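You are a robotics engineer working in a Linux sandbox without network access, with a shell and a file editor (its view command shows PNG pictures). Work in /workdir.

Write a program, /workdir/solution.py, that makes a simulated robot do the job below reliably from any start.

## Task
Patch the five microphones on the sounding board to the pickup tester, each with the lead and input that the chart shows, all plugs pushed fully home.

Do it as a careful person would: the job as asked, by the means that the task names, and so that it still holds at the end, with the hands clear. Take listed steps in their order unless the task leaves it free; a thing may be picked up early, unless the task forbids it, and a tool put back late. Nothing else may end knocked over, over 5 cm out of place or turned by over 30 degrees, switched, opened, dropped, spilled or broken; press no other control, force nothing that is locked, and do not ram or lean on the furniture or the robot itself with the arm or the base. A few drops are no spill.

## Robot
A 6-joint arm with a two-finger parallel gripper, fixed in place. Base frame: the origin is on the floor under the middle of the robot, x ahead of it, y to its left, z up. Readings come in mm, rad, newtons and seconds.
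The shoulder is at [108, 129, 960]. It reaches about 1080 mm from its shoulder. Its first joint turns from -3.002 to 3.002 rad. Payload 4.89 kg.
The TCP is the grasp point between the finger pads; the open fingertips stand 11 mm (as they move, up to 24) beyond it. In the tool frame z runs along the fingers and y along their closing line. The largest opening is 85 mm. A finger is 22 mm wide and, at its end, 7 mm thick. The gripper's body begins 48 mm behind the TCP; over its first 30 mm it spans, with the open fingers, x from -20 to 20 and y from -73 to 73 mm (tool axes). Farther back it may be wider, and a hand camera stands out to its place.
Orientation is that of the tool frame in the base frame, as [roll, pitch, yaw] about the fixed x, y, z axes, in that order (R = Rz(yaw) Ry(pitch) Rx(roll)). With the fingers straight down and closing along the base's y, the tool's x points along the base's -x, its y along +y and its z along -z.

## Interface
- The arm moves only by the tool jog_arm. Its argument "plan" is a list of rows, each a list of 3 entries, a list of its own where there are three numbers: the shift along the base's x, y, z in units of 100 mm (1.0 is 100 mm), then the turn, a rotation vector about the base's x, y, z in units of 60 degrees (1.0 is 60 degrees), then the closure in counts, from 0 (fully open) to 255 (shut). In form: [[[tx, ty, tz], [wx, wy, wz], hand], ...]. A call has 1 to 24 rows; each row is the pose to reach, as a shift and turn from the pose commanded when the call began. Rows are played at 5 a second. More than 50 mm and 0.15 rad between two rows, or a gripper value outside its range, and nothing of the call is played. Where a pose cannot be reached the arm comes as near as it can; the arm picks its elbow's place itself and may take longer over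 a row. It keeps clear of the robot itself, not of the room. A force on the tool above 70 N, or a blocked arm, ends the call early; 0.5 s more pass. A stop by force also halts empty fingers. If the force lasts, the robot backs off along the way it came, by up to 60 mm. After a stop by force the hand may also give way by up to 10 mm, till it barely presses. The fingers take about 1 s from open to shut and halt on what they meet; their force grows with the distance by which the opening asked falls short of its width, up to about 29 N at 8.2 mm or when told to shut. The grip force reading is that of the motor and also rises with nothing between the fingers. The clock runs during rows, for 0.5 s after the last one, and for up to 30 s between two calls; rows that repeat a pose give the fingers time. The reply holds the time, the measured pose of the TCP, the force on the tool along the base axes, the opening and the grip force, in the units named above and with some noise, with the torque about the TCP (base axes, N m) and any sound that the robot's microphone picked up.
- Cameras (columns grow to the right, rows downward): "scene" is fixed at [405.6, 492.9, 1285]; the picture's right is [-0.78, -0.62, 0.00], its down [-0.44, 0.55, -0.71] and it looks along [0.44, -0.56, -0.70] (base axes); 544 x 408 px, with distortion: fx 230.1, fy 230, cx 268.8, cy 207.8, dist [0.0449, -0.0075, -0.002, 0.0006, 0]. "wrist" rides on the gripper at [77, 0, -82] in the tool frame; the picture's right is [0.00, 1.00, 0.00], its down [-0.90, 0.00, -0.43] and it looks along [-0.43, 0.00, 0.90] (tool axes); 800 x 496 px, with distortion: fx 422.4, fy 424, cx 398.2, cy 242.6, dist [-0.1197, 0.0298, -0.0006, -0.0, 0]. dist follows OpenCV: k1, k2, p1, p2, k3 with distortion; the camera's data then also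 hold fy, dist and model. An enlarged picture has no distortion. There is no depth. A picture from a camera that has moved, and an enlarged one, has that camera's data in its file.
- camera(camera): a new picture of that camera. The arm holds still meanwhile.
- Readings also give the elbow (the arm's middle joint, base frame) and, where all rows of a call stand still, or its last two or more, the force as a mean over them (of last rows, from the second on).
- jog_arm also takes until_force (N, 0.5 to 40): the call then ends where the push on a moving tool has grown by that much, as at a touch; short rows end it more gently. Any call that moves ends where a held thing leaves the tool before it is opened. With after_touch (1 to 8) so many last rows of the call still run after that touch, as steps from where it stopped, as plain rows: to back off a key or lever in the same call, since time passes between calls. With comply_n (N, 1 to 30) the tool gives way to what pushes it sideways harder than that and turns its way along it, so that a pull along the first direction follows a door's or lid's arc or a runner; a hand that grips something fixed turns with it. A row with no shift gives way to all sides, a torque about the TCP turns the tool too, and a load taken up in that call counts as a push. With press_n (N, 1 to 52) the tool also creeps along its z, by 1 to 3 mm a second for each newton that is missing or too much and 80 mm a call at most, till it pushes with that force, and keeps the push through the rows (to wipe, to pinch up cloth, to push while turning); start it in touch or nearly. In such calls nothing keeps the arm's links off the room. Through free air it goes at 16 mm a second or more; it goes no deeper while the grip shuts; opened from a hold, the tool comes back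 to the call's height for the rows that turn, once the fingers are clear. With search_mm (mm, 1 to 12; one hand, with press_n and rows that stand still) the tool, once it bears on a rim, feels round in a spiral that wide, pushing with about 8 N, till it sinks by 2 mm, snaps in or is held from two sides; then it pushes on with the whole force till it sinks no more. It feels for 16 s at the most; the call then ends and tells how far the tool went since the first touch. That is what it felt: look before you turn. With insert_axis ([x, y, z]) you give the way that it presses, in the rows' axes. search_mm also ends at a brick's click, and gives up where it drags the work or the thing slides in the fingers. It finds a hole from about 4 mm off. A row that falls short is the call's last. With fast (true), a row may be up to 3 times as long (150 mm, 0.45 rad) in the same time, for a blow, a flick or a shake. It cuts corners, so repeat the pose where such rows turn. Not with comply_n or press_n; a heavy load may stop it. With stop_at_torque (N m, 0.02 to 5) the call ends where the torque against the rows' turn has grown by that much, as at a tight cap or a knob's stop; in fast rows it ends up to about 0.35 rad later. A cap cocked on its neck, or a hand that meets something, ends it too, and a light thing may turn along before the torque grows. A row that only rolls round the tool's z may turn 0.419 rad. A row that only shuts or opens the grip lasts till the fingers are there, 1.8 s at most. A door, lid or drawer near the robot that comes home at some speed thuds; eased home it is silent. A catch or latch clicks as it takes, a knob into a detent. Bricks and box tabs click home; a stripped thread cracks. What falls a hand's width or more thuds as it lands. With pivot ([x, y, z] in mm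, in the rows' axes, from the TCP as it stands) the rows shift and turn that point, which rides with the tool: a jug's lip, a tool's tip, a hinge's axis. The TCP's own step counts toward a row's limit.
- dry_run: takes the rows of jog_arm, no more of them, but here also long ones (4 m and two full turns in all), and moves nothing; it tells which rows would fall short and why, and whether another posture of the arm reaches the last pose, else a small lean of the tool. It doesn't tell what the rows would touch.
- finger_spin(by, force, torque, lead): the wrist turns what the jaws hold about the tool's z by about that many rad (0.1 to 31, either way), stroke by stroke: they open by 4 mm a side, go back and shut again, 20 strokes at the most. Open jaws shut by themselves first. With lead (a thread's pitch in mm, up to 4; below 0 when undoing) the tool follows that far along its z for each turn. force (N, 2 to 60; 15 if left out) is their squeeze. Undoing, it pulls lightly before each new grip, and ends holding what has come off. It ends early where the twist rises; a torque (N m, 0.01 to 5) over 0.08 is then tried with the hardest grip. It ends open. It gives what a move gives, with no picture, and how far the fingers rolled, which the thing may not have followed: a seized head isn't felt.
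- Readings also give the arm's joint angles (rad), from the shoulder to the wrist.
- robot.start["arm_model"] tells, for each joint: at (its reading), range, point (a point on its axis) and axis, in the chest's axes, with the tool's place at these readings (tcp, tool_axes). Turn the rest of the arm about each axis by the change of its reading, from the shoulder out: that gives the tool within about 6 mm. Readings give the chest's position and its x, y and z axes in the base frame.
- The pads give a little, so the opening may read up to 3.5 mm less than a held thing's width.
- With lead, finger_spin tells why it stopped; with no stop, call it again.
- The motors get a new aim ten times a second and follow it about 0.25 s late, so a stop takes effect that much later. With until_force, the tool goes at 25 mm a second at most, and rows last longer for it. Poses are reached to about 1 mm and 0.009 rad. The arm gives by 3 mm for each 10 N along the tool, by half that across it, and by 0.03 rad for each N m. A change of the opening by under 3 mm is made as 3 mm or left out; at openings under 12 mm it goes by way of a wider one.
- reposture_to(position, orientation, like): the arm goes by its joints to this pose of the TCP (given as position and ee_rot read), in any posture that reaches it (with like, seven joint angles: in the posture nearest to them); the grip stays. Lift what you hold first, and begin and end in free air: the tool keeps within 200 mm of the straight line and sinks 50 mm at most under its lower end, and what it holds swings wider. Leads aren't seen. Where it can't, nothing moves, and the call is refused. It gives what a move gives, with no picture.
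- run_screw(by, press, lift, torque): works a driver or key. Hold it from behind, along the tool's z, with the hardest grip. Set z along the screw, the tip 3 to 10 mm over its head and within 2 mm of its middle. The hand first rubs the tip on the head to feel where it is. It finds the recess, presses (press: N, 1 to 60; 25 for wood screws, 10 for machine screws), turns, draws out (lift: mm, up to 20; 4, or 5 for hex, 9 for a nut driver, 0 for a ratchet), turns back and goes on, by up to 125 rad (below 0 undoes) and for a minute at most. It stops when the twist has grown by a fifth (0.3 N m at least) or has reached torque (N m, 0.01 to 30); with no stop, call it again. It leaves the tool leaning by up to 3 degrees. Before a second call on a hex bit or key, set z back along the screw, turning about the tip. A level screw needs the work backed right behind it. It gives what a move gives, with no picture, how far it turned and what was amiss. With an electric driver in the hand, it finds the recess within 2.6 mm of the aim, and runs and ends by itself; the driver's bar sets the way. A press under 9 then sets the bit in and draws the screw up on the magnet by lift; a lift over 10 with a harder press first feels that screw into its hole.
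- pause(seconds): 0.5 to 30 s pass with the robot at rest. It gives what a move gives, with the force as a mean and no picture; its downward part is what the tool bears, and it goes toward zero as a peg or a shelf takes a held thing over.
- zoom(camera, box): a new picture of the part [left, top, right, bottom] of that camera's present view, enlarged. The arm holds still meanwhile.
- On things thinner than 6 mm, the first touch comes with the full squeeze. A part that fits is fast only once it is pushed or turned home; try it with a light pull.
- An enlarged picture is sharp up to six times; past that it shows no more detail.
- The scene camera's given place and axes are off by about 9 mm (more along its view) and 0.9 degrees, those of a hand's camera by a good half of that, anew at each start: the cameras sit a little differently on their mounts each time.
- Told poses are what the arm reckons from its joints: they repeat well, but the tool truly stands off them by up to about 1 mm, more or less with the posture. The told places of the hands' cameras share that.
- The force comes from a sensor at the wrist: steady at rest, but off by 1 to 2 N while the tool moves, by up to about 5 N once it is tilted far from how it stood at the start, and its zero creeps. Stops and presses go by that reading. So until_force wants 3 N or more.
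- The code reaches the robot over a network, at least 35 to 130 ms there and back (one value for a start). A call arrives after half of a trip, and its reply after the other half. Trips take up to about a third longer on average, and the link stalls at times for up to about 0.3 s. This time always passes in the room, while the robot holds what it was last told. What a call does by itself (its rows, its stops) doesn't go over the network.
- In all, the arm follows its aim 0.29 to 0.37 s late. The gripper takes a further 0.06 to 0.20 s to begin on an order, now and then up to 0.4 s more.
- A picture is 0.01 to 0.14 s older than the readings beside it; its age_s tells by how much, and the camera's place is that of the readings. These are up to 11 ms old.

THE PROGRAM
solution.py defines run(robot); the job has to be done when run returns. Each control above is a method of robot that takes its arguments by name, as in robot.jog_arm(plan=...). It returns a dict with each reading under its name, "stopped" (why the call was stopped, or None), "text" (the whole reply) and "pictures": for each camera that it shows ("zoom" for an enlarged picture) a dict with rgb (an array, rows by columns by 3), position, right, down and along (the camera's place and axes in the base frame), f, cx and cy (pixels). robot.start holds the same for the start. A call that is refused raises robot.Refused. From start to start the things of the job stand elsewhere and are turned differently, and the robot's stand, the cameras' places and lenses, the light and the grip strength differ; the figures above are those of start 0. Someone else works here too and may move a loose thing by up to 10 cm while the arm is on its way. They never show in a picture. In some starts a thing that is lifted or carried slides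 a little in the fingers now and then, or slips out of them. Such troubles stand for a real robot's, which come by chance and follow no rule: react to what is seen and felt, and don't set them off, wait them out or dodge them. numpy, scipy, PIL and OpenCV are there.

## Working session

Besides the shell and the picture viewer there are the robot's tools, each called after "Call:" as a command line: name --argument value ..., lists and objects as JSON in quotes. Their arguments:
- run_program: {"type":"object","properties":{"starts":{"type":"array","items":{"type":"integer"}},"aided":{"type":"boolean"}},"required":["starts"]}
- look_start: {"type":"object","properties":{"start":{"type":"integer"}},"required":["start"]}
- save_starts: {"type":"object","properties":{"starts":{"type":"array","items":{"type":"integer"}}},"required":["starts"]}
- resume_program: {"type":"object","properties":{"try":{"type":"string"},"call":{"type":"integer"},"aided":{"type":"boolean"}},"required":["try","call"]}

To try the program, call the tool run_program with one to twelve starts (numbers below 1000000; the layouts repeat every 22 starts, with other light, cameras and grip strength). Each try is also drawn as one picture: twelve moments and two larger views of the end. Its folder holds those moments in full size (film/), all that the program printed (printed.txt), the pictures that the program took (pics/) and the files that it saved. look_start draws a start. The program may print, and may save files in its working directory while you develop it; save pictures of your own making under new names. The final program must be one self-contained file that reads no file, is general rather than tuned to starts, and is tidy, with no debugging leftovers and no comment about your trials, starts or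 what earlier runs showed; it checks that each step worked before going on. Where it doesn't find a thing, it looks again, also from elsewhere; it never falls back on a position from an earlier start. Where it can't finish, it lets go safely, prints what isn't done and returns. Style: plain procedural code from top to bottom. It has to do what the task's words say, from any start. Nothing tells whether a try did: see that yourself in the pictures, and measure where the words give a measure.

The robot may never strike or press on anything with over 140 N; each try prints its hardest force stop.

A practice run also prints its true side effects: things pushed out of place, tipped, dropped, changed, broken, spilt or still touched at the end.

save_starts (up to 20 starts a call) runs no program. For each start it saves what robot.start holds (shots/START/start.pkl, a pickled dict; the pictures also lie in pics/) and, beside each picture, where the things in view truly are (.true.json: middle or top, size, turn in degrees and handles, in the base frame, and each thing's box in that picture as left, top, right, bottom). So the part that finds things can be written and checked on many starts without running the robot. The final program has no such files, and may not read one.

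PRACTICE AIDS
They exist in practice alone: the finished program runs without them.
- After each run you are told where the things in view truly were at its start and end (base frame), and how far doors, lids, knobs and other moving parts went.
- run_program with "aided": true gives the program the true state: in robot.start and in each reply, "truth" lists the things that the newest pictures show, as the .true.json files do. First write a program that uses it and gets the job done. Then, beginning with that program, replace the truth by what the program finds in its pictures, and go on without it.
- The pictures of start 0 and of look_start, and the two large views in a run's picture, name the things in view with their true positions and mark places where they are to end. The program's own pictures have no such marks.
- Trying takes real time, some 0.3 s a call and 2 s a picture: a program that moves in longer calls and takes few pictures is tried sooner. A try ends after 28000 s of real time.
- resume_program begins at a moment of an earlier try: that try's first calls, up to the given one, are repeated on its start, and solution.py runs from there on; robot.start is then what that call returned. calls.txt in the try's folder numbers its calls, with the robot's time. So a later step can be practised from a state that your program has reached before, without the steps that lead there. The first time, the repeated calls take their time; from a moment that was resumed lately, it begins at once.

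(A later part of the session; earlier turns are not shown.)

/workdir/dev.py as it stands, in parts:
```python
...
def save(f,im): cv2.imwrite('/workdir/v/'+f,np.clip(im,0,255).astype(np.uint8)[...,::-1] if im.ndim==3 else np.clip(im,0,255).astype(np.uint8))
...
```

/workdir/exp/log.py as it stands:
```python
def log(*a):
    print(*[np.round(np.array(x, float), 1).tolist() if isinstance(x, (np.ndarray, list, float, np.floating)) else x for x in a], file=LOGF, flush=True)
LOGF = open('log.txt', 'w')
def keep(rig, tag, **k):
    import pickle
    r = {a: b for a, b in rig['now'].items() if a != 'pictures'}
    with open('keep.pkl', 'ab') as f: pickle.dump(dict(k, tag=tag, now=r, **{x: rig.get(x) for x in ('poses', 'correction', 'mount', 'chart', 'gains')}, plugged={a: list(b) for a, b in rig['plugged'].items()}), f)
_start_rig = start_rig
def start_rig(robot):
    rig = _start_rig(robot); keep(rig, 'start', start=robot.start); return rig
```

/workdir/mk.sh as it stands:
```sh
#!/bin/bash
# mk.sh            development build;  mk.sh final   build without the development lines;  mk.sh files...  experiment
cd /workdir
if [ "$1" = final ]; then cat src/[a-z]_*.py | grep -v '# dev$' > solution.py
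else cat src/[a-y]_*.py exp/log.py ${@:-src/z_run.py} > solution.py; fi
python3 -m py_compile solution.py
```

Call:
resume_program --try "027_start119" --call 228

```text
start 119: the program ran to its end; ended at 758 s after 124 calls; force stops 0; side effects: none; picture: runs/038_start119/film.png
truly, at the start (base frame, mm): red patch lead middle [620.0, 428.0, 743.0]; red jack plug middle [451.0, 262.0, 747.0], turned -50.0 degrees; red jack plug middle [790.0, 592.0, 747.0], turned -49.0 degrees; white patch lead middle [716.0, 395.0, 743.0]; white jack plug middle [551.0, 225.0, 747.0], turned -49.0 degrees; white jack plug middle [883.0, 563.0, 747.0], turned -48.0 degrees; green patch lead middle [564.0, 524.0, 743.0]; green jack plug middle [385.0, 369.0, 747.0], turned -54.0 degrees; green jack plug middle [744.0, 677.0, 747.0], turned -53.0 degrees; yellow patch lead middle [671.0, 410.0, 743.0]; yellow jack plug middle [501.0, 245.0, 747.0], turned -50.0 degrees; yellow jack plug middle [842.0, 573.0, 747.0], turned -50.0 degrees; blue patch lead middle [593.0, 460.0, 743.0]; blue jack plug middle [427.0, 292.0, 747.0], turned -49.0 degrees; blue jack plug middle [761.0, 627.0, 747.0], turned -49.0 degrees; patch chart middle [350.0, 721.0, 873.0], turned 52.0 degrees
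truly, at the end (base frame, mm): red patch lead middle [542.0, 420.0, 764.0]; red jack plug middle [364.0, 374.0, 786.0], turned 62.0 degrees; red jack plug middle [589.0, 599.0, 786.0], turned 44.0 degrees; white patch lead middle [559.0, 404.0, 763.0]; white jack plug middle [560.0, 571.0, 786.0], turned 45.0 degrees; green patch lead middle [606.0, 504.0, 771.0]; green jack plug middle [673.0, 684.0, 786.0], turned -134.0 degrees; yellow patch lead middle [625.0, 468.0, 770.0]; yellow jack plug middle [457.0, 468.0, 786.0], turned -138.0 degrees; yellow jack plug middle [617.0, 627.0, 786.0], turned 135.0 degrees; blue patch lead middle [611.0, 529.0, 772.0]; blue jack plug middle [488.0, 499.0, 786.0], turned -135.0 degrees; blue jack plug middle [645.0, 656.0, 786.0], turned 28.0 degrees; piezo ring middle [820.0, 786.0, 747.0], turned 45.0 degrees; red scrap tray middle [763.0, 863.0, 752.0], turned 45.0 degrees; patch chart middle [350.0, 721.0, 873.0], turned 52.0 degrees
the red plug stands 4.5 mm out of the tester
trying again: the arm was stopped: stopped in row 1: the force on the tool changed by as much as was asked; the commanded pose now lies on the row's line, as far along as the tool got
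yellow lead is in the board
yellow lead is in the tester
the red plug stands 8.6 mm out of the tester
True []
```

```bash
cd /workdir && ./mk.sh final && awk 'length>120' solution.py | wc -l; grep -nE 'log\(|keep\(|# dev|open\(|pickle|truth|imwrite|import time' solution.py; python3 - <<'E'
import ast,re,collections
src=open('solution.py').read(); t=ast.parse(src)
names=collections.Counter(n.id for n in ast.walk(t) if isinstance(n,ast.Name) and isinstance(n.ctx,ast.Load))
for n in t.body:
    if isinstance(n,(ast.FunctionDef,ast.ClassDef)) and not names[n.name]: print('unused',n.name)
    if isinstance(n,ast.Assign):
        for x in ast.walk(n.targets[0]):
            if isinstance(x,ast.Name) and not names[x.id]: print('unused',x.id)
for f in ast.walk(t):
    if isinstance(f,ast.FunctionDef):
        st={n.id for n in ast.walk(f) if isinstance(n,ast.Name) and isinstance(n.ctx,ast.Store)}|{a.arg for a in f.args.args}
        ld={n.id for n in ast.walk(f) if isinstance(n,ast.Name) and isinstance(n.ctx,ast.Load)}
        if st-ld-{'_'}: print(f.name,st-ld-{'_'})
E
md5sum solution.py; cp solution.py final_a.py
```

```text
0
618:        return np.log(colours + 15)
661:    dark = np.log(ndimage.grey_closing(value, 13) / value)
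700:        shades = np.log(sample(view, points) + 15).mean(axis=1)
746:    shades = np.log(colours + 15)
747:    change = shades - np.log(cv2.medianBlur(colours.clip(0, 255).astype(np.uint8), 35) + 15.0)
unused run
34fcfe8958e800f29fb53485ed7e848a  solution.py
```

Call:
run_program --starts '[400,401,402,403,404,405,406,407,408,409,410,411]'

```text
start 400: the program ran to its end; ended at 698 s after 333 calls; force stops 0; side effects: none; picture: runs/039_start400/film.png
truly, at the start (base frame, mm): red patch lead middle [603.0, 419.0, 743.0]; red jack plug middle [433.0, 254.0, 747.0], turned -50.0 degrees; red jack plug middle [774.0, 583.0, 747.0], turned -50.0 degrees; white patch lead middle [708.0, 405.0, 743.0]; white jack plug middle [539.0, 240.0, 747.0], turned -50.0 degrees; white jack plug middle [878.0, 570.0, 747.0], turned -49.0 degrees; green patch lead middle [530.0, 507.0, 743.0]; green jack plug middle [362.0, 342.0, 747.0], turned -50.0 degrees; green jack plug middle [701.0, 672.0, 747.0], turned -49.0 degrees; yellow patch lead middle [668.0, 418.0, 743.0]; yellow jack plug middle [503.0, 248.0, 747.0], turned -49.0 degrees; yellow jack plug middle [834.0, 586.0, 747.0], turned -48.0 degrees; blue patch lead middle [567.0, 460.0, 743.0]; blue jack plug middle [399.0, 294.0, 747.0], turned -50.0 degrees; blue jack plug middle [737.0, 624.0, 747.0], turned -49.0 degrees
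truly, at the end (base frame, mm): red patch lead middle [543.0, 425.0, 761.0]; red jack plug middle [364.0, 375.0, 786.0], turned -163.0 degrees; red jack plug middle [589.0, 599.0, 786.0], turned 44.0 degrees; white patch lead middle [561.0, 406.0, 764.0]; white jack plug middle [395.0, 406.0, 786.0], turned 101.0 degrees; white jack plug middle [560.0, 571.0, 786.0], turned 45.0 degrees; green patch lead middle [603.0, 507.0, 769.0]; green jack plug middle [426.0, 437.0, 786.0], turned -135.0 degrees; green jack plug middle [673.0, 684.0, 786.0], turned -134.0 degrees; yellow patch lead middle [620.0, 464.0, 763.0]; yellow jack plug middle [457.0, 468.0, 786.0], turned -138.0 degrees; yellow jack plug middle [617.0, 628.0, 786.0], turned 46.0 degrees; blue patch lead middle [616.0, 488.0, 766.0]; blue jack plug middle [488.0, 499.0, 786.0], turned 45.0 degrees; blue jack plug middle [645.0, 656.0, 786.0], turned 33.0 degrees; piezo ring middle [819.0, 786.0, 747.0], turned 45.0 degrees
sockets seen in 7 pictures, misfit 0.15 mm
green lead is in the tester
green lead is in the board
the blue plug stands 11.7 mm out of the tester
blue lead is in the tester
blue lead is in the board
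red lead is in the board
the red plug stands 11.2 mm out of the tester
red lead is in the tester
yellow lead is in the board
yellow lead is in the tester
white lead is in the board
white lead is in the tester
all five microphones are patched

start 401: the program ran to its end; ended at 656 s after 314 calls; force stops 0; side effects: none; picture: runs/039_start401/film.png
truly, at the start (base frame, mm): red patch lead middle [649.0, 397.0, 743.0]; red jack plug middle [481.0, 230.0, 747.0], turned -50.0 degrees; red jack plug middle [818.0, 562.0, 747.0], turned -49.0 degrees; white patch lead middle [728.0, 353.0, 743.0]; white jack plug middle [556.0, 191.0, 747.0], turned -51.0 degrees; white jack plug middle [901.0, 513.0, 747.0], turned -51.0 degrees; green patch lead middle [587.0, 470.0, 743.0]; green jack plug middle [416.0, 307.0, 747.0], turned -51.0 degrees; green jack plug middle [759.0, 632.0, 747.0], turned -50.0 degrees; yellow patch lead middle [687.0, 392.0, 743.0]; yellow jack plug middle [521.0, 225.0, 747.0], turned -49.0 degrees; yellow jack plug middle [856.0, 559.0, 747.0], turned -49.0 degrees; blue patch lead middle [631.0, 441.0, 743.0]; blue jack plug middle [459.0, 278.0, 747.0], turned -51.0 degrees; blue jack plug middle [804.0, 602.0, 747.0], turned -51.0 degrees; patch chart middle [397.0, 675.0, 873.0], turned 56.0 degrees
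truly, at the end (base frame, mm): red patch lead middle [578.0, 389.0, 762.0]; red jack plug middle [399.0, 339.0, 786.0], turned -135.0 degrees; red jack plug middle [624.0, 564.0, 786.0], turned 46.0 degrees; white patch lead middle [596.0, 370.0, 764.0]; white jack plug middle [430.0, 370.0, 786.0], turned 47.0 degrees; white jack plug middle [596.0, 536.0, 786.0], turned 46.0 degrees; green patch lead middle [641.0, 471.0, 770.0]; green jack plug middle [461.0, 401.0, 786.0], turned 46.0 degrees; green jack plug middle [709.0, 649.0, 786.0], turned -134.0 degrees; yellow patch lead middle [657.0, 429.0, 763.0]; yellow jack plug middle [493.0, 432.0, 786.0], turned 45.0 degrees; yellow jack plug middle [652.0, 592.0, 786.0], turned 37.0 degrees; blue patch lead middle [651.0, 453.0, 766.0]; blue jack plug middle [524.0, 463.0, 786.0], turned 45.0 degrees; blue jack plug middle [681.0, 620.0, 786.0], turned 43.0 degrees; piezo ring middle [855.0, 750.0, 747.0], turned 45.0 degrees
sockets seen in 7 pictures, misfit 0.10 mm
green lead is in the tester
green lead is in the board
blue lead is in the tester
blue lead is in the board
red lead is in the board
red lead is in the tester
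yellow lead is in the tester
yellow lead is in the board
white lead is in the board
white lead is in the tester
all five microphones are patched

start 402: the program ran to its end; ended at 710 s after 336 calls; force stops 0; side effects: none; picture: runs/039_start402/film.png
truly, at the start (base frame, mm): red patch lead middle [592.0, 412.0, 743.0]; red jack plug middle [425.0, 244.0, 747.0], turned -49.0 degrees; red jack plug middle [760.0, 578.0, 747.0], turned -49.0 degrees; white patch lead middle [698.0, 400.0, 743.0]; white jack plug middle [537.0, 226.0, 747.0], turned -47.0 degrees; white jack plug middle [860.0, 572.0, 747.0], turned -47.0 degrees; green patch lead middle [583.0, 519.0, 743.0]; green jack plug middle [405.0, 363.0, 747.0], turned -53.0 degrees; green jack plug middle [761.0, 674.0, 747.0], turned -53.0 degrees; yellow patch lead middle [656.0, 416.0, 743.0]; yellow jack plug middle [494.0, 244.0, 747.0], turned -48.0 degrees; yellow jack plug middle [820.0, 587.0, 747.0], turned -47.0 degrees; blue patch lead middle [548.0, 424.0, 743.0]; blue jack plug middle [384.0, 253.0, 747.0], turned -48.0 degrees; blue jack plug middle [712.0, 594.0, 747.0], turned -48.0 degrees; patch chart middle [342.0, 669.0, 873.0], turned 64.0 degrees
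truly, at the end (base frame, mm): red patch lead middle [507.0, 384.0, 766.0]; red jack plug middle [328.0, 339.0, 786.0], turned -174.0 degrees; red jack plug middle [553.0, 564.0, 786.0], turned 46.0 degrees; white patch lead middle [525.0, 370.0, 764.0]; white jack plug middle [360.0, 370.0, 786.0], turned -122.0 degrees; white jack plug middle [525.0, 536.0, 786.0], turned 45.0 degrees; green patch lead middle [553.0, 500.0, 772.0]; green jack plug middle [391.0, 402.0, 786.0], turned -142.0 degrees; green jack plug middle [638.0, 649.0, 786.0], turned 45.0 degrees; yellow patch lead middle [584.0, 428.0, 763.0]; yellow jack plug middle [422.0, 432.0, 786.0], turned 50.0 degrees; yellow jack plug middle [582.0, 592.0, 786.0], turned 45.0 degrees; blue patch lead middle [609.0, 493.0, 767.0]; blue jack plug middle [453.0, 464.0, 786.0], turned 51.0 degrees; blue jack plug middle [610.0, 621.0, 786.0], turned -111.0 degrees; patch chart middle [342.0, 669.0, 873.0], turned 64.0 degrees
sockets seen in 7 pictures, misfit 0.08 mm
blue lead is in the tester
blue lead is in the board
green lead is in the board
green lead is in the tester
red lead is in the board
red lead is in the tester
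yellow lead is in the board
yellow lead is in the tester
white lead is in the board
white lead is in the tester
all five microphones are patched

start 403: the program ran to its end; ended at 715 s after 339 calls; force stops 0; side effects: none; picture: runs/039_start403/film.png
truly, at the start (base frame, mm): red patch lead middle [608.0, 280.0, 743.0]; red jack plug middle [438.0, 115.0, 747.0], turned -50.0 degrees; red jack plug middle [779.0, 443.0, 747.0], turned -50.0 degrees; white patch lead middle [662.0, 215.0, 743.0]; white jack plug middle [494.0, 62.0, 747.0], turned -32.0 degrees; white jack plug middle [833.0, 372.0, 747.0], turned -39.0 degrees; green patch lead middle [541.0, 388.0, 743.0]; green jack plug middle [367.0, 227.0, 747.0], turned -52.0 degrees; yellow patch lead middle [721.0, 294.0, 744.0]; yellow jack plug middle [582.0, 106.0, 747.0], turned 152.0 degrees; blue patch lead middle [583.0, 313.0, 743.0]; blue jack plug middle [420.0, 142.0, 747.0], turned -48.0 degrees; blue jack plug middle [747.0, 484.0, 747.0], turned -47.0 degrees
truly, at the end (base frame, mm): red patch lead middle [546.0, 281.0, 766.0]; red jack plug middle [364.0, 233.0, 786.0], turned -151.0 degrees; red jack plug middle [589.0, 458.0, 786.0], turned -133.0 degrees; white patch lead middle [555.0, 272.0, 766.0]; white jack plug middle [395.0, 264.0, 786.0], turned 46.0 degrees; white jack plug middle [560.0, 430.0, 786.0], turned -116.0 degrees; green patch lead middle [602.0, 366.0, 767.0]; green jack plug middle [426.0, 295.0, 786.0], turned -138.0 degrees; green jack plug middle [673.0, 543.0, 786.0], turned -135.0 degrees; yellow patch lead middle [606.0, 328.0, 765.0]; yellow jack plug middle [457.0, 326.0, 786.0], turned 46.0 degrees; yellow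 jack plug middle [617.0, 486.0, 786.0], turned 45.0 degrees; blue patch lead middle [621.0, 355.0, 768.0]; blue jack plug middle [488.0, 358.0, 786.0], turned 46.0 degrees; blue jack plug middle [645.0, 515.0, 786.0], turned 38.0 degrees; piezo ring middle [819.0, 644.0, 747.0], turned 45.0 degrees
sockets seen in 6 pictures, misfit 0.12 mm
green lead is in the tester
green lead is in the board
blue lead is in the tester
blue lead is in the board
yellow lead is in the board
yellow lead is in the tester
white lead is in the tester
white lead is in the board
red lead is in the board
the red plug stands 11.4 mm out of the tester
red lead is in the tester
all five microphones are patched

start 404: the program ran to its end; ended at 661 s after 310 calls; force stops 0; side effects: none; picture: runs/039_start404/film.png
truly, at the start (base frame, mm): red patch lead middle [697.0, 362.0, 743.0]; red jack plug middle [530.0, 194.0, 747.0], turned -49.0 degrees; red jack plug middle [865.0, 528.0, 747.0], turned -49.0 degrees; white patch lead middle [752.0, 314.0, 743.0]; white jack plug middle [591.0, 141.0, 747.0], turned -47.0 degrees; green patch lead middle [603.0, 407.0, 743.0]; green jack plug middle [447.0, 229.0, 747.0], turned -46.0 degrees; yellow patch lead middle [716.0, 337.0, 743.0]; yellow jack plug middle [550.0, 169.0, 747.0], turned -49.0 degrees; blue patch lead middle [664.0, 397.0, 743.0]; blue jack plug middle [505.0, 222.0, 747.0], turned -47.0 degrees; blue jack plug middle [825.0, 571.0, 747.0], turned -46.0 degrees; patch chart middle [457.0, 683.0, 873.0], turned 61.0 degrees
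truly, at the end (base frame, mm): red patch lead middle [613.0, 349.0, 766.0]; red jack plug middle [435.0, 304.0, 786.0], turned 105.0 degrees; red jack plug middle [659.0, 529.0, 786.0], turned 46.0 degrees; white patch lead middle [631.0, 335.0, 763.0]; white jack plug middle [466.0, 335.0, 786.0], turned -135.0 degrees; white jack plug middle [631.0, 500.0, 786.0], turned 48.0 degrees; green patch lead middle [673.0, 438.0, 768.0]; green jack plug middle [497.0, 366.0, 786.0], turned -134.0 degrees; green jack plug middle [744.0, 613.0, 786.0], turned -135.0 degrees; yellow patch lead middle [692.0, 394.0, 762.0]; yellow jack plug middle [528.0, 397.0, 786.0], turned 43.0 degrees; yellow jack plug middle [688.0, 557.0, 786.0], turned 36.0 degrees; blue patch lead middle [730.0, 454.0, 760.0]; blue jack plug middle [559.0, 428.0, 786.0], turned 45.0 degrees; blue jack plug middle [716.0, 585.0, 786.0], turned -2.0 degrees; piezo ring middle [890.0, 715.0, 747.0], turned 45.0 degrees
sockets seen in 7 pictures, misfit 0.12 mm
green lead is in the tester
green lead is in the board
blue lead is in the tester
blue lead is in the board
red lead is in the board
red lead is in the tester
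yellow lead is in the tester
yellow lead is in the board
white lead is in the board
white lead is in the tester
all five microphones are patched

start 405: the program ran to its end; ended at 585 s after 284 calls; force stops 0; side effects: none; picture: runs/039_start405/film.png
truly, at the start (base frame, mm): red patch lead middle [620.0, 428.0, 743.0]; red jack plug middle [451.0, 262.0, 747.0], turned -50.0 degrees; red jack plug middle [790.0, 592.0, 747.0], turned -49.0 degrees; white patch lead middle [716.0, 395.0, 743.0]; white jack plug middle [551.0, 225.0, 747.0], turned -49.0 degrees; white jack plug middle [883.0, 563.0, 747.0], turned -48.0 degrees; green patch lead middle [564.0, 524.0, 743.0]; green jack plug middle [385.0, 369.0, 747.0], turned -54.0 degrees; green jack plug middle [744.0, 677.0, 747.0], turned -53.0 degrees; yellow patch lead middle [671.0, 410.0, 743.0]; yellow jack plug middle [501.0, 245.0, 747.0], turned -50.0 degrees; yellow jack plug middle [842.0, 573.0, 747.0], turned -50.0 degrees; blue patch lead middle [593.0, 460.0, 743.0]; blue jack plug middle [427.0, 292.0, 747.0], turned -49.0 degrees; blue jack plug middle [761.0, 627.0, 747.0], turned -49.0 degrees
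truly, at the end (base frame, mm): red patch lead middle [543.0, 424.0, 762.0]; red jack plug middle [364.0, 374.0, 786.0], turned 168.0 degrees; red jack plug middle [589.0, 599.0, 786.0], turned 45.0 degrees; white patch lead middle [560.0, 406.0, 762.0]; white jack plug middle [395.0, 406.0, 786.0], turned 54.0 degrees; white jack plug middle [560.0, 571.0, 786.0], turned -134.0 degrees; green patch lead middle [604.0, 506.0, 770.0]; green jack plug middle [426.0, 437.0, 786.0], turned 44.0 degrees; green jack plug middle [673.0, 684.0, 786.0], turned -134.0 degrees; yellow patch lead middle [621.0, 464.0, 763.0]; yellow jack plug middle [457.0, 468.0, 786.0], turned 45.0 degrees; yellow jack plug middle [617.0, 628.0, 786.0], turned -7.0 degrees; blue patch lead middle [616.0, 488.0, 766.0]; blue jack plug middle [488.0, 499.0, 786.0], turned 45.0 degrees; blue jack plug middle [645.0, 656.0, 786.0], turned -113.0 degrees; piezo ring middle [820.0, 786.0, 747.0], turned 45.0 degrees
sockets seen in 7 pictures, misfit 0.14 mm
green lead is in the tester
green lead is in the board
blue lead is in the tester
blue lead is in the board
red lead is in the board
red lead is in the tester
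white lead is in the board
white lead is in the tester
yellow lead is in the tester
yellow lead is in the board
all five microphones are patched

start 406: the program ran to its end; ended at 668 s after 321 calls; force stops 0; side effects: none; picture: runs/039_start406/film.png
truly, at the start (base frame, mm): red patch lead middle [577.0, 312.0, 743.0]; red jack plug middle [410.0, 145.0, 747.0], turned -49.0 degrees; red jack plug middle [745.0, 479.0, 747.0], turned -49.0 degrees; white patch lead middle [636.0, 276.0, 743.0]; white jack plug middle [470.0, 108.0, 747.0], turned -49.0 degrees; white jack plug middle [804.0, 442.0, 747.0], turned -49.0 degrees; green patch lead middle [539.0, 414.0, 743.0]; green jack plug middle [385.0, 235.0, 747.0], turned -45.0 degrees; green jack plug middle [695.0, 593.0, 747.0], turned -45.0 degrees; yellow patch lead middle [610.0, 302.0, 743.0]; yellow jack plug middle [444.0, 134.0, 747.0], turned -49.0 degrees; yellow jack plug middle [778.0, 469.0, 747.0], turned -49.0 degrees; blue patch lead middle [552.0, 352.0, 743.0]; blue jack plug middle [389.0, 180.0, 747.0], turned -48.0 degrees; blue jack plug middle [716.0, 521.0, 747.0], turned -48.0 degrees
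truly, at the end (base frame, mm): red patch lead middle [508.0, 313.0, 770.0]; red jack plug middle [329.0, 268.0, 786.0], turned -136.0 degrees; red jack plug middle [553.0, 493.0, 786.0], turned 44.0 degrees; white patch lead middle [525.0, 299.0, 765.0]; white jack plug middle [360.0, 300.0, 786.0], turned 69.0 degrees; white jack plug middle [525.0, 465.0, 786.0], turned 45.0 degrees; green patch lead middle [567.0, 400.0, 767.0]; green jack plug middle [391.0, 331.0, 786.0], turned -136.0 degrees; green jack plug middle [638.0, 578.0, 786.0], turned -133.0 degrees; yellow patch lead middle [585.0, 357.0, 765.0]; yellow jack plug middle [422.0, 362.0, 786.0], turned 46.0 degrees; yellow jack plug middle [582.0, 522.0, 786.0], turned 45.0 degrees; blue patch lead middle [616.0, 388.0, 762.0]; blue jack plug middle [453.0, 393.0, 786.0], turned 45.0 degrees; blue jack plug middle [610.0, 550.0, 786.0], turned 33.0 degrees; piezo ring middle [784.0, 680.0, 747.0], turned 45.0 degrees
sockets seen in 6 pictures, misfit 0.08 mm
green lead is in the tester
green lead is in the board
blue lead is in the tester
blue lead is in the board
trying again: the plug has missed its socket
red lead is in the board
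red lead is in the tester
yellow lead is in the board
yellow lead is in the tester
white lead is in the board
white lead is in the tester
all five microphones are patched

start 407: the program ran to its end; ended at 605 s after 289 calls; force stops 0; side effects: none; picture: runs/039_start407/film.png
truly, at the start (base frame, mm): red patch lead middle [544.0, 354.0, 743.0]; red jack plug middle [377.0, 187.0, 747.0], turned -49.0 degrees; red jack plug middle [713.0, 519.0, 747.0], turned -49.0 degrees; white patch lead middle [599.0, 310.0, 743.0]; white jack plug middle [436.0, 138.0, 747.0], turned -48.0 degrees; white jack plug middle [763.0, 480.0, 747.0], turned -47.0 degrees; green patch lead middle [518.0, 480.0, 743.0]; green jack plug middle [376.0, 291.0, 747.0], turned -41.0 degrees; green jack plug middle [662.0, 668.0, 747.0], turned -41.0 degrees; yellow patch lead middle [567.0, 331.0, 743.0]; yellow jack plug middle [398.0, 165.0, 747.0], turned -50.0 degrees; yellow jack plug middle [736.0, 496.0, 747.0], turned -49.0 degrees; blue patch lead middle [550.0, 425.0, 743.0]; blue jack plug middle [392.0, 249.0, 747.0], turned -46.0 degrees; blue jack plug middle [710.0, 599.0, 747.0], turned -46.0 degrees
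truly, at the end (base frame, mm): red patch lead middle [472.0, 353.0, 761.0]; red jack plug middle [293.0, 304.0, 786.0], turned 54.0 degrees; red jack plug middle [518.0, 529.0, 786.0], turned 45.0 degrees; white patch lead middle [490.0, 335.0, 762.0]; white jack plug middle [324.0, 335.0, 786.0], turned 125.0 degrees; white jack plug middle [490.0, 500.0, 786.0], turned 45.0 degrees; green patch lead middle [534.0, 434.0, 770.0]; green jack plug middle [355.0, 366.0, 786.0], turned -156.0 degrees; green jack plug middle [603.0, 613.0, 786.0], turned 44.0 degrees; yellow patch lead middle [550.0, 393.0, 763.0]; yellow jack plug middle [386.0, 397.0, 786.0], turned 44.0 degrees; yellow jack plug middle [546.0, 557.0, 786.0], turned -1.0 degrees; blue patch lead middle [544.0, 417.0, 766.0]; blue jack plug middle [418.0, 428.0, 786.0], turned 47.0 degrees; blue jack plug middle [575.0, 585.0, 786.0], turned 42.0 degrees; piezo ring middle [749.0, 715.0, 747.0], turned 45.0 degrees
sockets seen in 6 pictures, misfit 0.09 mm
green lead is in the board
green lead is in the tester
blue lead is in the tester
blue lead is in the board
red lead is in the board
red lead is in the tester
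white lead is in the board
white lead is in the tester
yellow lead is in the tester
yellow lead is in the board
all five microphones are patched

start 408: the program ran to its end; ended at 590 s after 289 calls; force stops 0; side effects: none; picture: runs/039_start408/film.png
truly, at the start (base frame, mm): red patch lead middle [775.0, 382.0, 743.0]; red jack plug middle [609.0, 214.0, 747.0], turned -49.0 degrees; red jack plug middle [942.0, 549.0, 747.0], turned -49.0 degrees; white patch lead middle [773.0, 271.0, 743.0]; white jack plug middle [608.0, 102.0, 747.0], turned -49.0 degrees; white jack plug middle [940.0, 439.0, 747.0], turned -48.0 degrees; green patch lead middle [684.0, 438.0, 743.0]; green jack plug middle [534.0, 255.0, 747.0], turned -44.0 degrees; green jack plug middle [836.0, 619.0, 747.0], turned -43.0 degrees; yellow patch lead middle [728.0, 286.0, 743.0]; yellow jack plug middle [559.0, 120.0, 747.0], turned -50.0 degrees; yellow jack plug middle [899.0, 449.0, 747.0], turned -50.0 degrees; blue patch lead middle [685.0, 348.0, 743.0]; blue jack plug middle [522.0, 177.0, 747.0], turned -48.0 degrees; blue jack plug middle [849.0, 518.0, 747.0], turned -48.0 degrees
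truly, at the end (base frame, mm): red patch lead middle [649.0, 318.0, 763.0]; red jack plug middle [470.0, 268.0, 786.0], turned 63.0 degrees; red jack plug middle [695.0, 493.0, 786.0], turned 45.0 degrees; white patch lead middle [666.0, 299.0, 764.0]; white jack plug middle [501.0, 300.0, 786.0], turned 50.0 degrees; white jack plug middle [666.0, 465.0, 786.0], turned 45.0 degrees; green patch lead middle [709.0, 399.0, 768.0]; green jack plug middle [532.0, 331.0, 786.0], turned -141.0 degrees; green jack plug middle [779.0, 578.0, 786.0], turned 44.0 degrees; yellow patch lead middle [726.0, 358.0, 763.0]; yellow jack plug middle [563.0, 362.0, 786.0], turned 45.0 degrees; yellow jack plug middle [723.0, 522.0, 786.0], turned 44.0 degrees; blue patch lead middle [722.0, 382.0, 767.0]; blue jack plug middle [594.0, 393.0, 786.0], turned 46.0 degrees; blue jack plug middle [751.0, 550.0, 786.0], turned -95.0 degrees; patch chart middle [485.0, 593.0, 873.0], turned 49.0 degrees
sockets seen in 7 pictures, misfit 0.05 mm
green lead is in the board
green lead is in the tester
blue lead is in the tester
blue lead is in the board
red lead is in the board
red lead is in the tester
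yellow lead is in the tester
yellow lead is in the board
white lead is in the board
white lead is in the tester
all five microphones are patched

start 409: the program ran to its end; ended at 650 s after 315 calls; force stops 0; side effects: none; picture: runs/039_start409/film.png
truly, at the start (base frame, mm): red patch lead middle [640.0, 448.0, 743.0]; red jack plug middle [472.0, 282.0, 747.0], turned -50.0 degrees; red jack plug middle [809.0, 613.0, 747.0], turned -49.0 degrees; white patch lead middle [661.0, 366.0, 743.0]; white jack plug middle [502.0, 192.0, 747.0], turned -47.0 degrees; white jack plug middle [822.0, 540.0, 747.0], turned -46.0 degrees; green patch lead middle [574.0, 524.0, 743.0]; green jack plug middle [414.0, 349.0, 747.0], turned -47.0 degrees; green jack plug middle [735.0, 697.0, 747.0], turned -46.0 degrees; yellow patch lead middle [646.0, 408.0, 743.0]; yellow jack plug middle [479.0, 240.0, 747.0], turned -49.0 degrees; yellow jack plug middle [813.0, 575.0, 747.0], turned -49.0 degrees; blue patch lead middle [585.0, 464.0, 743.0]; blue jack plug middle [417.0, 298.0, 747.0], turned -50.0 degrees; blue jack plug middle [754.0, 629.0, 747.0], turned -49.0 degrees
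truly, at the end (base frame, mm): red patch lead middle [543.0, 425.0, 761.0]; red jack plug middle [364.0, 375.0, 786.0], turned -145.0 degrees; red jack plug middle [589.0, 599.0, 786.0], turned 45.0 degrees; white patch lead middle [561.0, 406.0, 764.0]; white jack plug middle [395.0, 406.0, 786.0], turned 63.0 degrees; white jack plug middle [560.0, 571.0, 786.0], turned 47.0 degrees; green patch lead middle [604.0, 507.0, 770.0]; green jack plug middle [426.0, 437.0, 786.0], turned 58.0 degrees; green jack plug middle [673.0, 684.0, 786.0], turned -135.0 degrees; yellow patch lead middle [620.0, 464.0, 762.0]; yellow jack plug middle [457.0, 468.0, 786.0], turned 72.0 degrees; yellow jack plug middle [617.0, 628.0, 786.0], turned 2.0 degrees; blue patch lead middle [615.0, 488.0, 765.0]; blue jack plug middle [488.0, 499.0, 786.0], turned 47.0 degrees; blue jack plug middle [645.0, 656.0, 786.0], turned 37.0 degrees; piezo ring middle [819.0, 786.0, 747.0], turned 45.0 degrees
sockets seen in 7 pictures, misfit 0.05 mm
green lead is in the tester
green lead is in the board
blue lead is in the tester
blue lead is in the board
red lead is in the board
red lead is in the tester
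yellow lead is in the board
yellow lead is in the tester
white lead is in the board
white lead is in the tester
all five microphones are patched

start 410: the program ran to its end; ended at 762 s after 361 calls; force stops 0; side effects: none; picture: runs/039_start410/film.png
truly, at the start (base frame, mm): red patch lead middle [654.0, 466.0, 743.0]; red jack plug middle [489.0, 296.0, 747.0], turned -49.0 degrees; red jack plug middle [820.0, 634.0, 747.0], turned -48.0 degrees; white patch lead middle [659.0, 352.0, 743.0]; white jack plug middle [500.0, 177.0, 747.0], turned -47.0 degrees; white jack plug middle [820.0, 525.0, 747.0], turned -46.0 degrees; green patch lead middle [613.0, 537.0, 744.0]; green jack plug middle [451.0, 365.0, 747.0], turned -44.0 degrees; green jack plug middle [767.0, 717.0, 747.0], turned 137.0 degrees; yellow patch lead middle [673.0, 433.0, 743.0]; yellow jack plug middle [508.0, 263.0, 747.0], turned -48.0 degrees; yellow jack plug middle [839.0, 602.0, 747.0], turned -48.0 degrees; blue patch lead middle [605.0, 541.0, 743.0]; blue jack plug middle [430.0, 394.0, 747.0], turned -36.0 degrees; blue jack plug middle [793.0, 681.0, 747.0], turned -49.0 degrees
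truly, at the end (base frame, mm): red patch lead middle [543.0, 418.0, 769.0]; red jack plug middle [364.0, 374.0, 786.0], turned -160.0 degrees; red jack plug middle [589.0, 599.0, 786.0], turned 45.0 degrees; white patch lead middle [560.0, 404.0, 764.0]; white jack plug middle [395.0, 405.0, 786.0], turned 64.0 degrees; white jack plug middle [560.0, 571.0, 786.0], turned 45.0 degrees; green patch lead middle [603.0, 504.0, 766.0]; green jack plug middle [426.0, 437.0, 786.0], turned 42.0 degrees; green jack plug middle [673.0, 684.0, 786.0], turned -136.0 degrees; yellow patch lead middle [620.0, 464.0, 763.0]; yellow jack plug middle [457.0, 468.0, 786.0], turned -140.0 degrees; yellow jack plug middle [617.0, 628.0, 786.0], turned 46.0 degrees; blue patch lead middle [624.0, 502.0, 757.0]; blue jack plug middle [488.0, 499.0, 786.0], turned -136.0 degrees; blue jack plug middle [645.0, 656.0, 786.0], turned -131.0 degrees; patch chart middle [431.0, 750.0, 873.0], turned 43.0 degrees
sockets seen in 7 pictures, misfit 0.10 mm
blue lead is in the board
blue lead is in the tester
green lead is in the board
trying again: the plug has slipped out of the fingers
green lead is in the tester
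red lead is in the board
red lead is in the tester
yellow lead is in the board
yellow lead is in the tester
white lead is in the board
white lead is in the tester
all five microphones are patched

start 411: the program ran to its end; ended at 658 s after 325 calls; force stops 0; side effects: none; picture: runs/039_start411/film.png
truly, at the start (base frame, mm): red patch lead middle [584.0, 470.0, 743.0]; red jack plug middle [417.0, 302.0, 747.0], turned -49.0 degrees; red jack plug middle [752.0, 636.0, 747.0], turned -49.0 degrees; white patch lead middle [656.0, 407.0, 743.0]; white jack plug middle [489.0, 239.0, 747.0], turned -49.0 degrees; white jack plug middle [824.0, 573.0, 747.0], turned -49.0 degrees; green patch lead middle [545.0, 533.0, 743.0]; green jack plug middle [379.0, 364.0, 747.0], turned -49.0 degrees; green jack plug middle [712.0, 700.0, 747.0], turned -48.0 degrees; yellow patch lead middle [623.0, 453.0, 743.0]; yellow jack plug middle [461.0, 280.0, 747.0], turned -47.0 degrees; yellow jack plug middle [785.0, 625.0, 747.0], turned -47.0 degrees; blue patch lead middle [558.0, 496.0, 743.0]; blue jack plug middle [391.0, 328.0, 747.0], turned -49.0 degrees; blue jack plug middle [726.0, 662.0, 747.0], turned -49.0 degrees; patch chart middle [297.0, 799.0, 873.0], turned 46.0 degrees
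truly, at the end (base frame, mm): red patch lead middle [502.0, 455.0, 761.0]; red jack plug middle [553.0, 635.0, 786.0], turned 45.0 degrees; white patch lead middle [525.0, 441.0, 763.0]; white jack plug middle [360.0, 441.0, 786.0], turned 56.0 degrees; white jack plug middle [525.0, 607.0, 786.0], turned 46.0 degrees; green patch lead middle [569.0, 541.0, 770.0]; green jack plug middle [391.0, 472.0, 786.0], turned 90.0 degrees; green jack plug middle [638.0, 719.0, 786.0], turned -134.0 degrees; yellow patch lead middle [587.0, 501.0, 764.0]; yellow jack plug middle [422.0, 503.0, 786.0], turned 45.0 degrees; yellow jack plug middle [582.0, 663.0, 786.0], turned 47.0 degrees; blue patch lead middle [617.0, 530.0, 763.0]; blue jack plug middle [453.0, 534.0, 786.0], turned 45.0 degrees; blue jack plug middle [610.0, 691.0, 786.0], turned 37.0 degrees; piezo ring middle [784.0, 821.0, 747.0], turned 45.0 degrees; red scrap tray middle [727.0, 899.0, 752.0], turned 45.0 degrees
sockets seen in 7 pictures, misfit 0.08 mm
green lead is in the tester
green lead is in the board
blue lead is in the tester
blue lead is in the board
red lead is in the board
the red plug stands 12.8 mm out of the tester
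red lead is in the tester
yellow lead is in the tester
yellow lead is in the board
white lead is in the board
white lead is in the tester
all five microphones are patched
```

View /workdir/runs/039_start411/film.png

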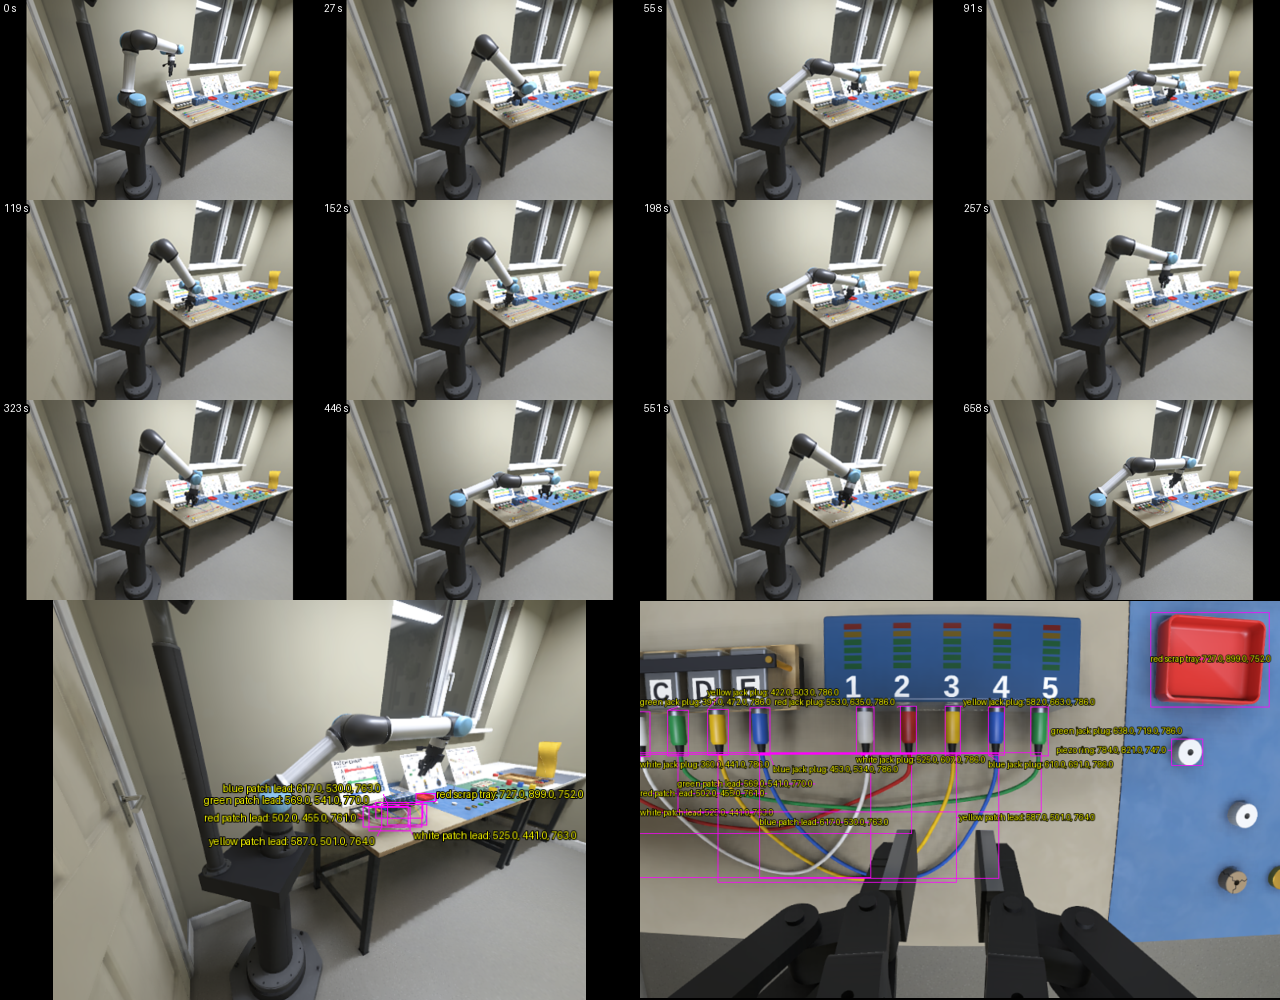

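```bash
cd /workdir && ls runs/039_start411 runs/039_start411/film; ls runs/039_start411/pics | head -40; ls runs/039_start411/pics | tail -8
```

```text
runs/039_start411:
calls.txt
film
film.png
pics
printed.txt
solution.py

runs/039_start411/film:
00_0s.png
01_27s.png
02_55s.png
03_91s.png
04_119s.png
05_152s.png
06_198s.png
07_257s.png
08_323s.png
09_446s.png
10_551s.png
11_658s.png
000_scene.json
000_scene.png
000_wrist.json
000_wrist.png
005_wrist.json
005_wrist.png
008_wrist.json
008_wrist.png
010_wrist.json
010_wrist.png
017_wrist.json
017_wrist.png
019_wrist.json
019_wrist.png
021_wrist.json
021_wrist.png
024_wrist.json
024_wrist.png
026_wrist.json
026_wrist.png
030_wrist.json
030_wrist.png
035_zoom.json
035_zoom.png
036_zoom.json
036_zoom.png
039_zoom.json
039_zoom.png
055_zoom.json
055_zoom.png
072_zoom.json
072_zoom.png
073_zoom.json
073_zoom.png
076_zoom.json
076_zoom.png
090_zoom.json
090_zoom.png
104_zoom.json
104_zoom.png
343_zoom.json
343_zoom.png
355_zoom.json
355_zoom.png
369_zoom.json
369_zoom.png
371_zoom.json
371_zoom.png
```

```bash
cd /workdir && cat > fin.py <<'E'
import glob,sys
from PIL import Image, ImageDraw
runs=sorted(glob.glob('runs/%s_start*'%sys.argv[1]))
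for part in range(0,len(runs),6):
    sheet=Image.new('RGB',(1500,6*250))
    for i,r in enumerate(runs[part:part+6]):
        w=sorted(glob.glob(r+'/pics/*_wrist.png'))[-1]; z=sorted(glob.glob(r+'/pics/*_zoom.png'))[-2:]
        x=0
        for p,wd in zip([w]+z,(400,550,550)):
            im=Image.open(p).convert('RGB')
            if p==w: im=im.crop((200,0,600,250))
            im.thumbnail((wd,248)); sheet.paste(im,(x,i*250)); x+=wd
        ImageDraw.Draw(sheet).text((3,i*250+3),r[5:],fill=(255,0,255))
    sheet.save('v/fin%d.png'%(part//6))
E
python3 fin.py 039
```

```text
(no output)
```

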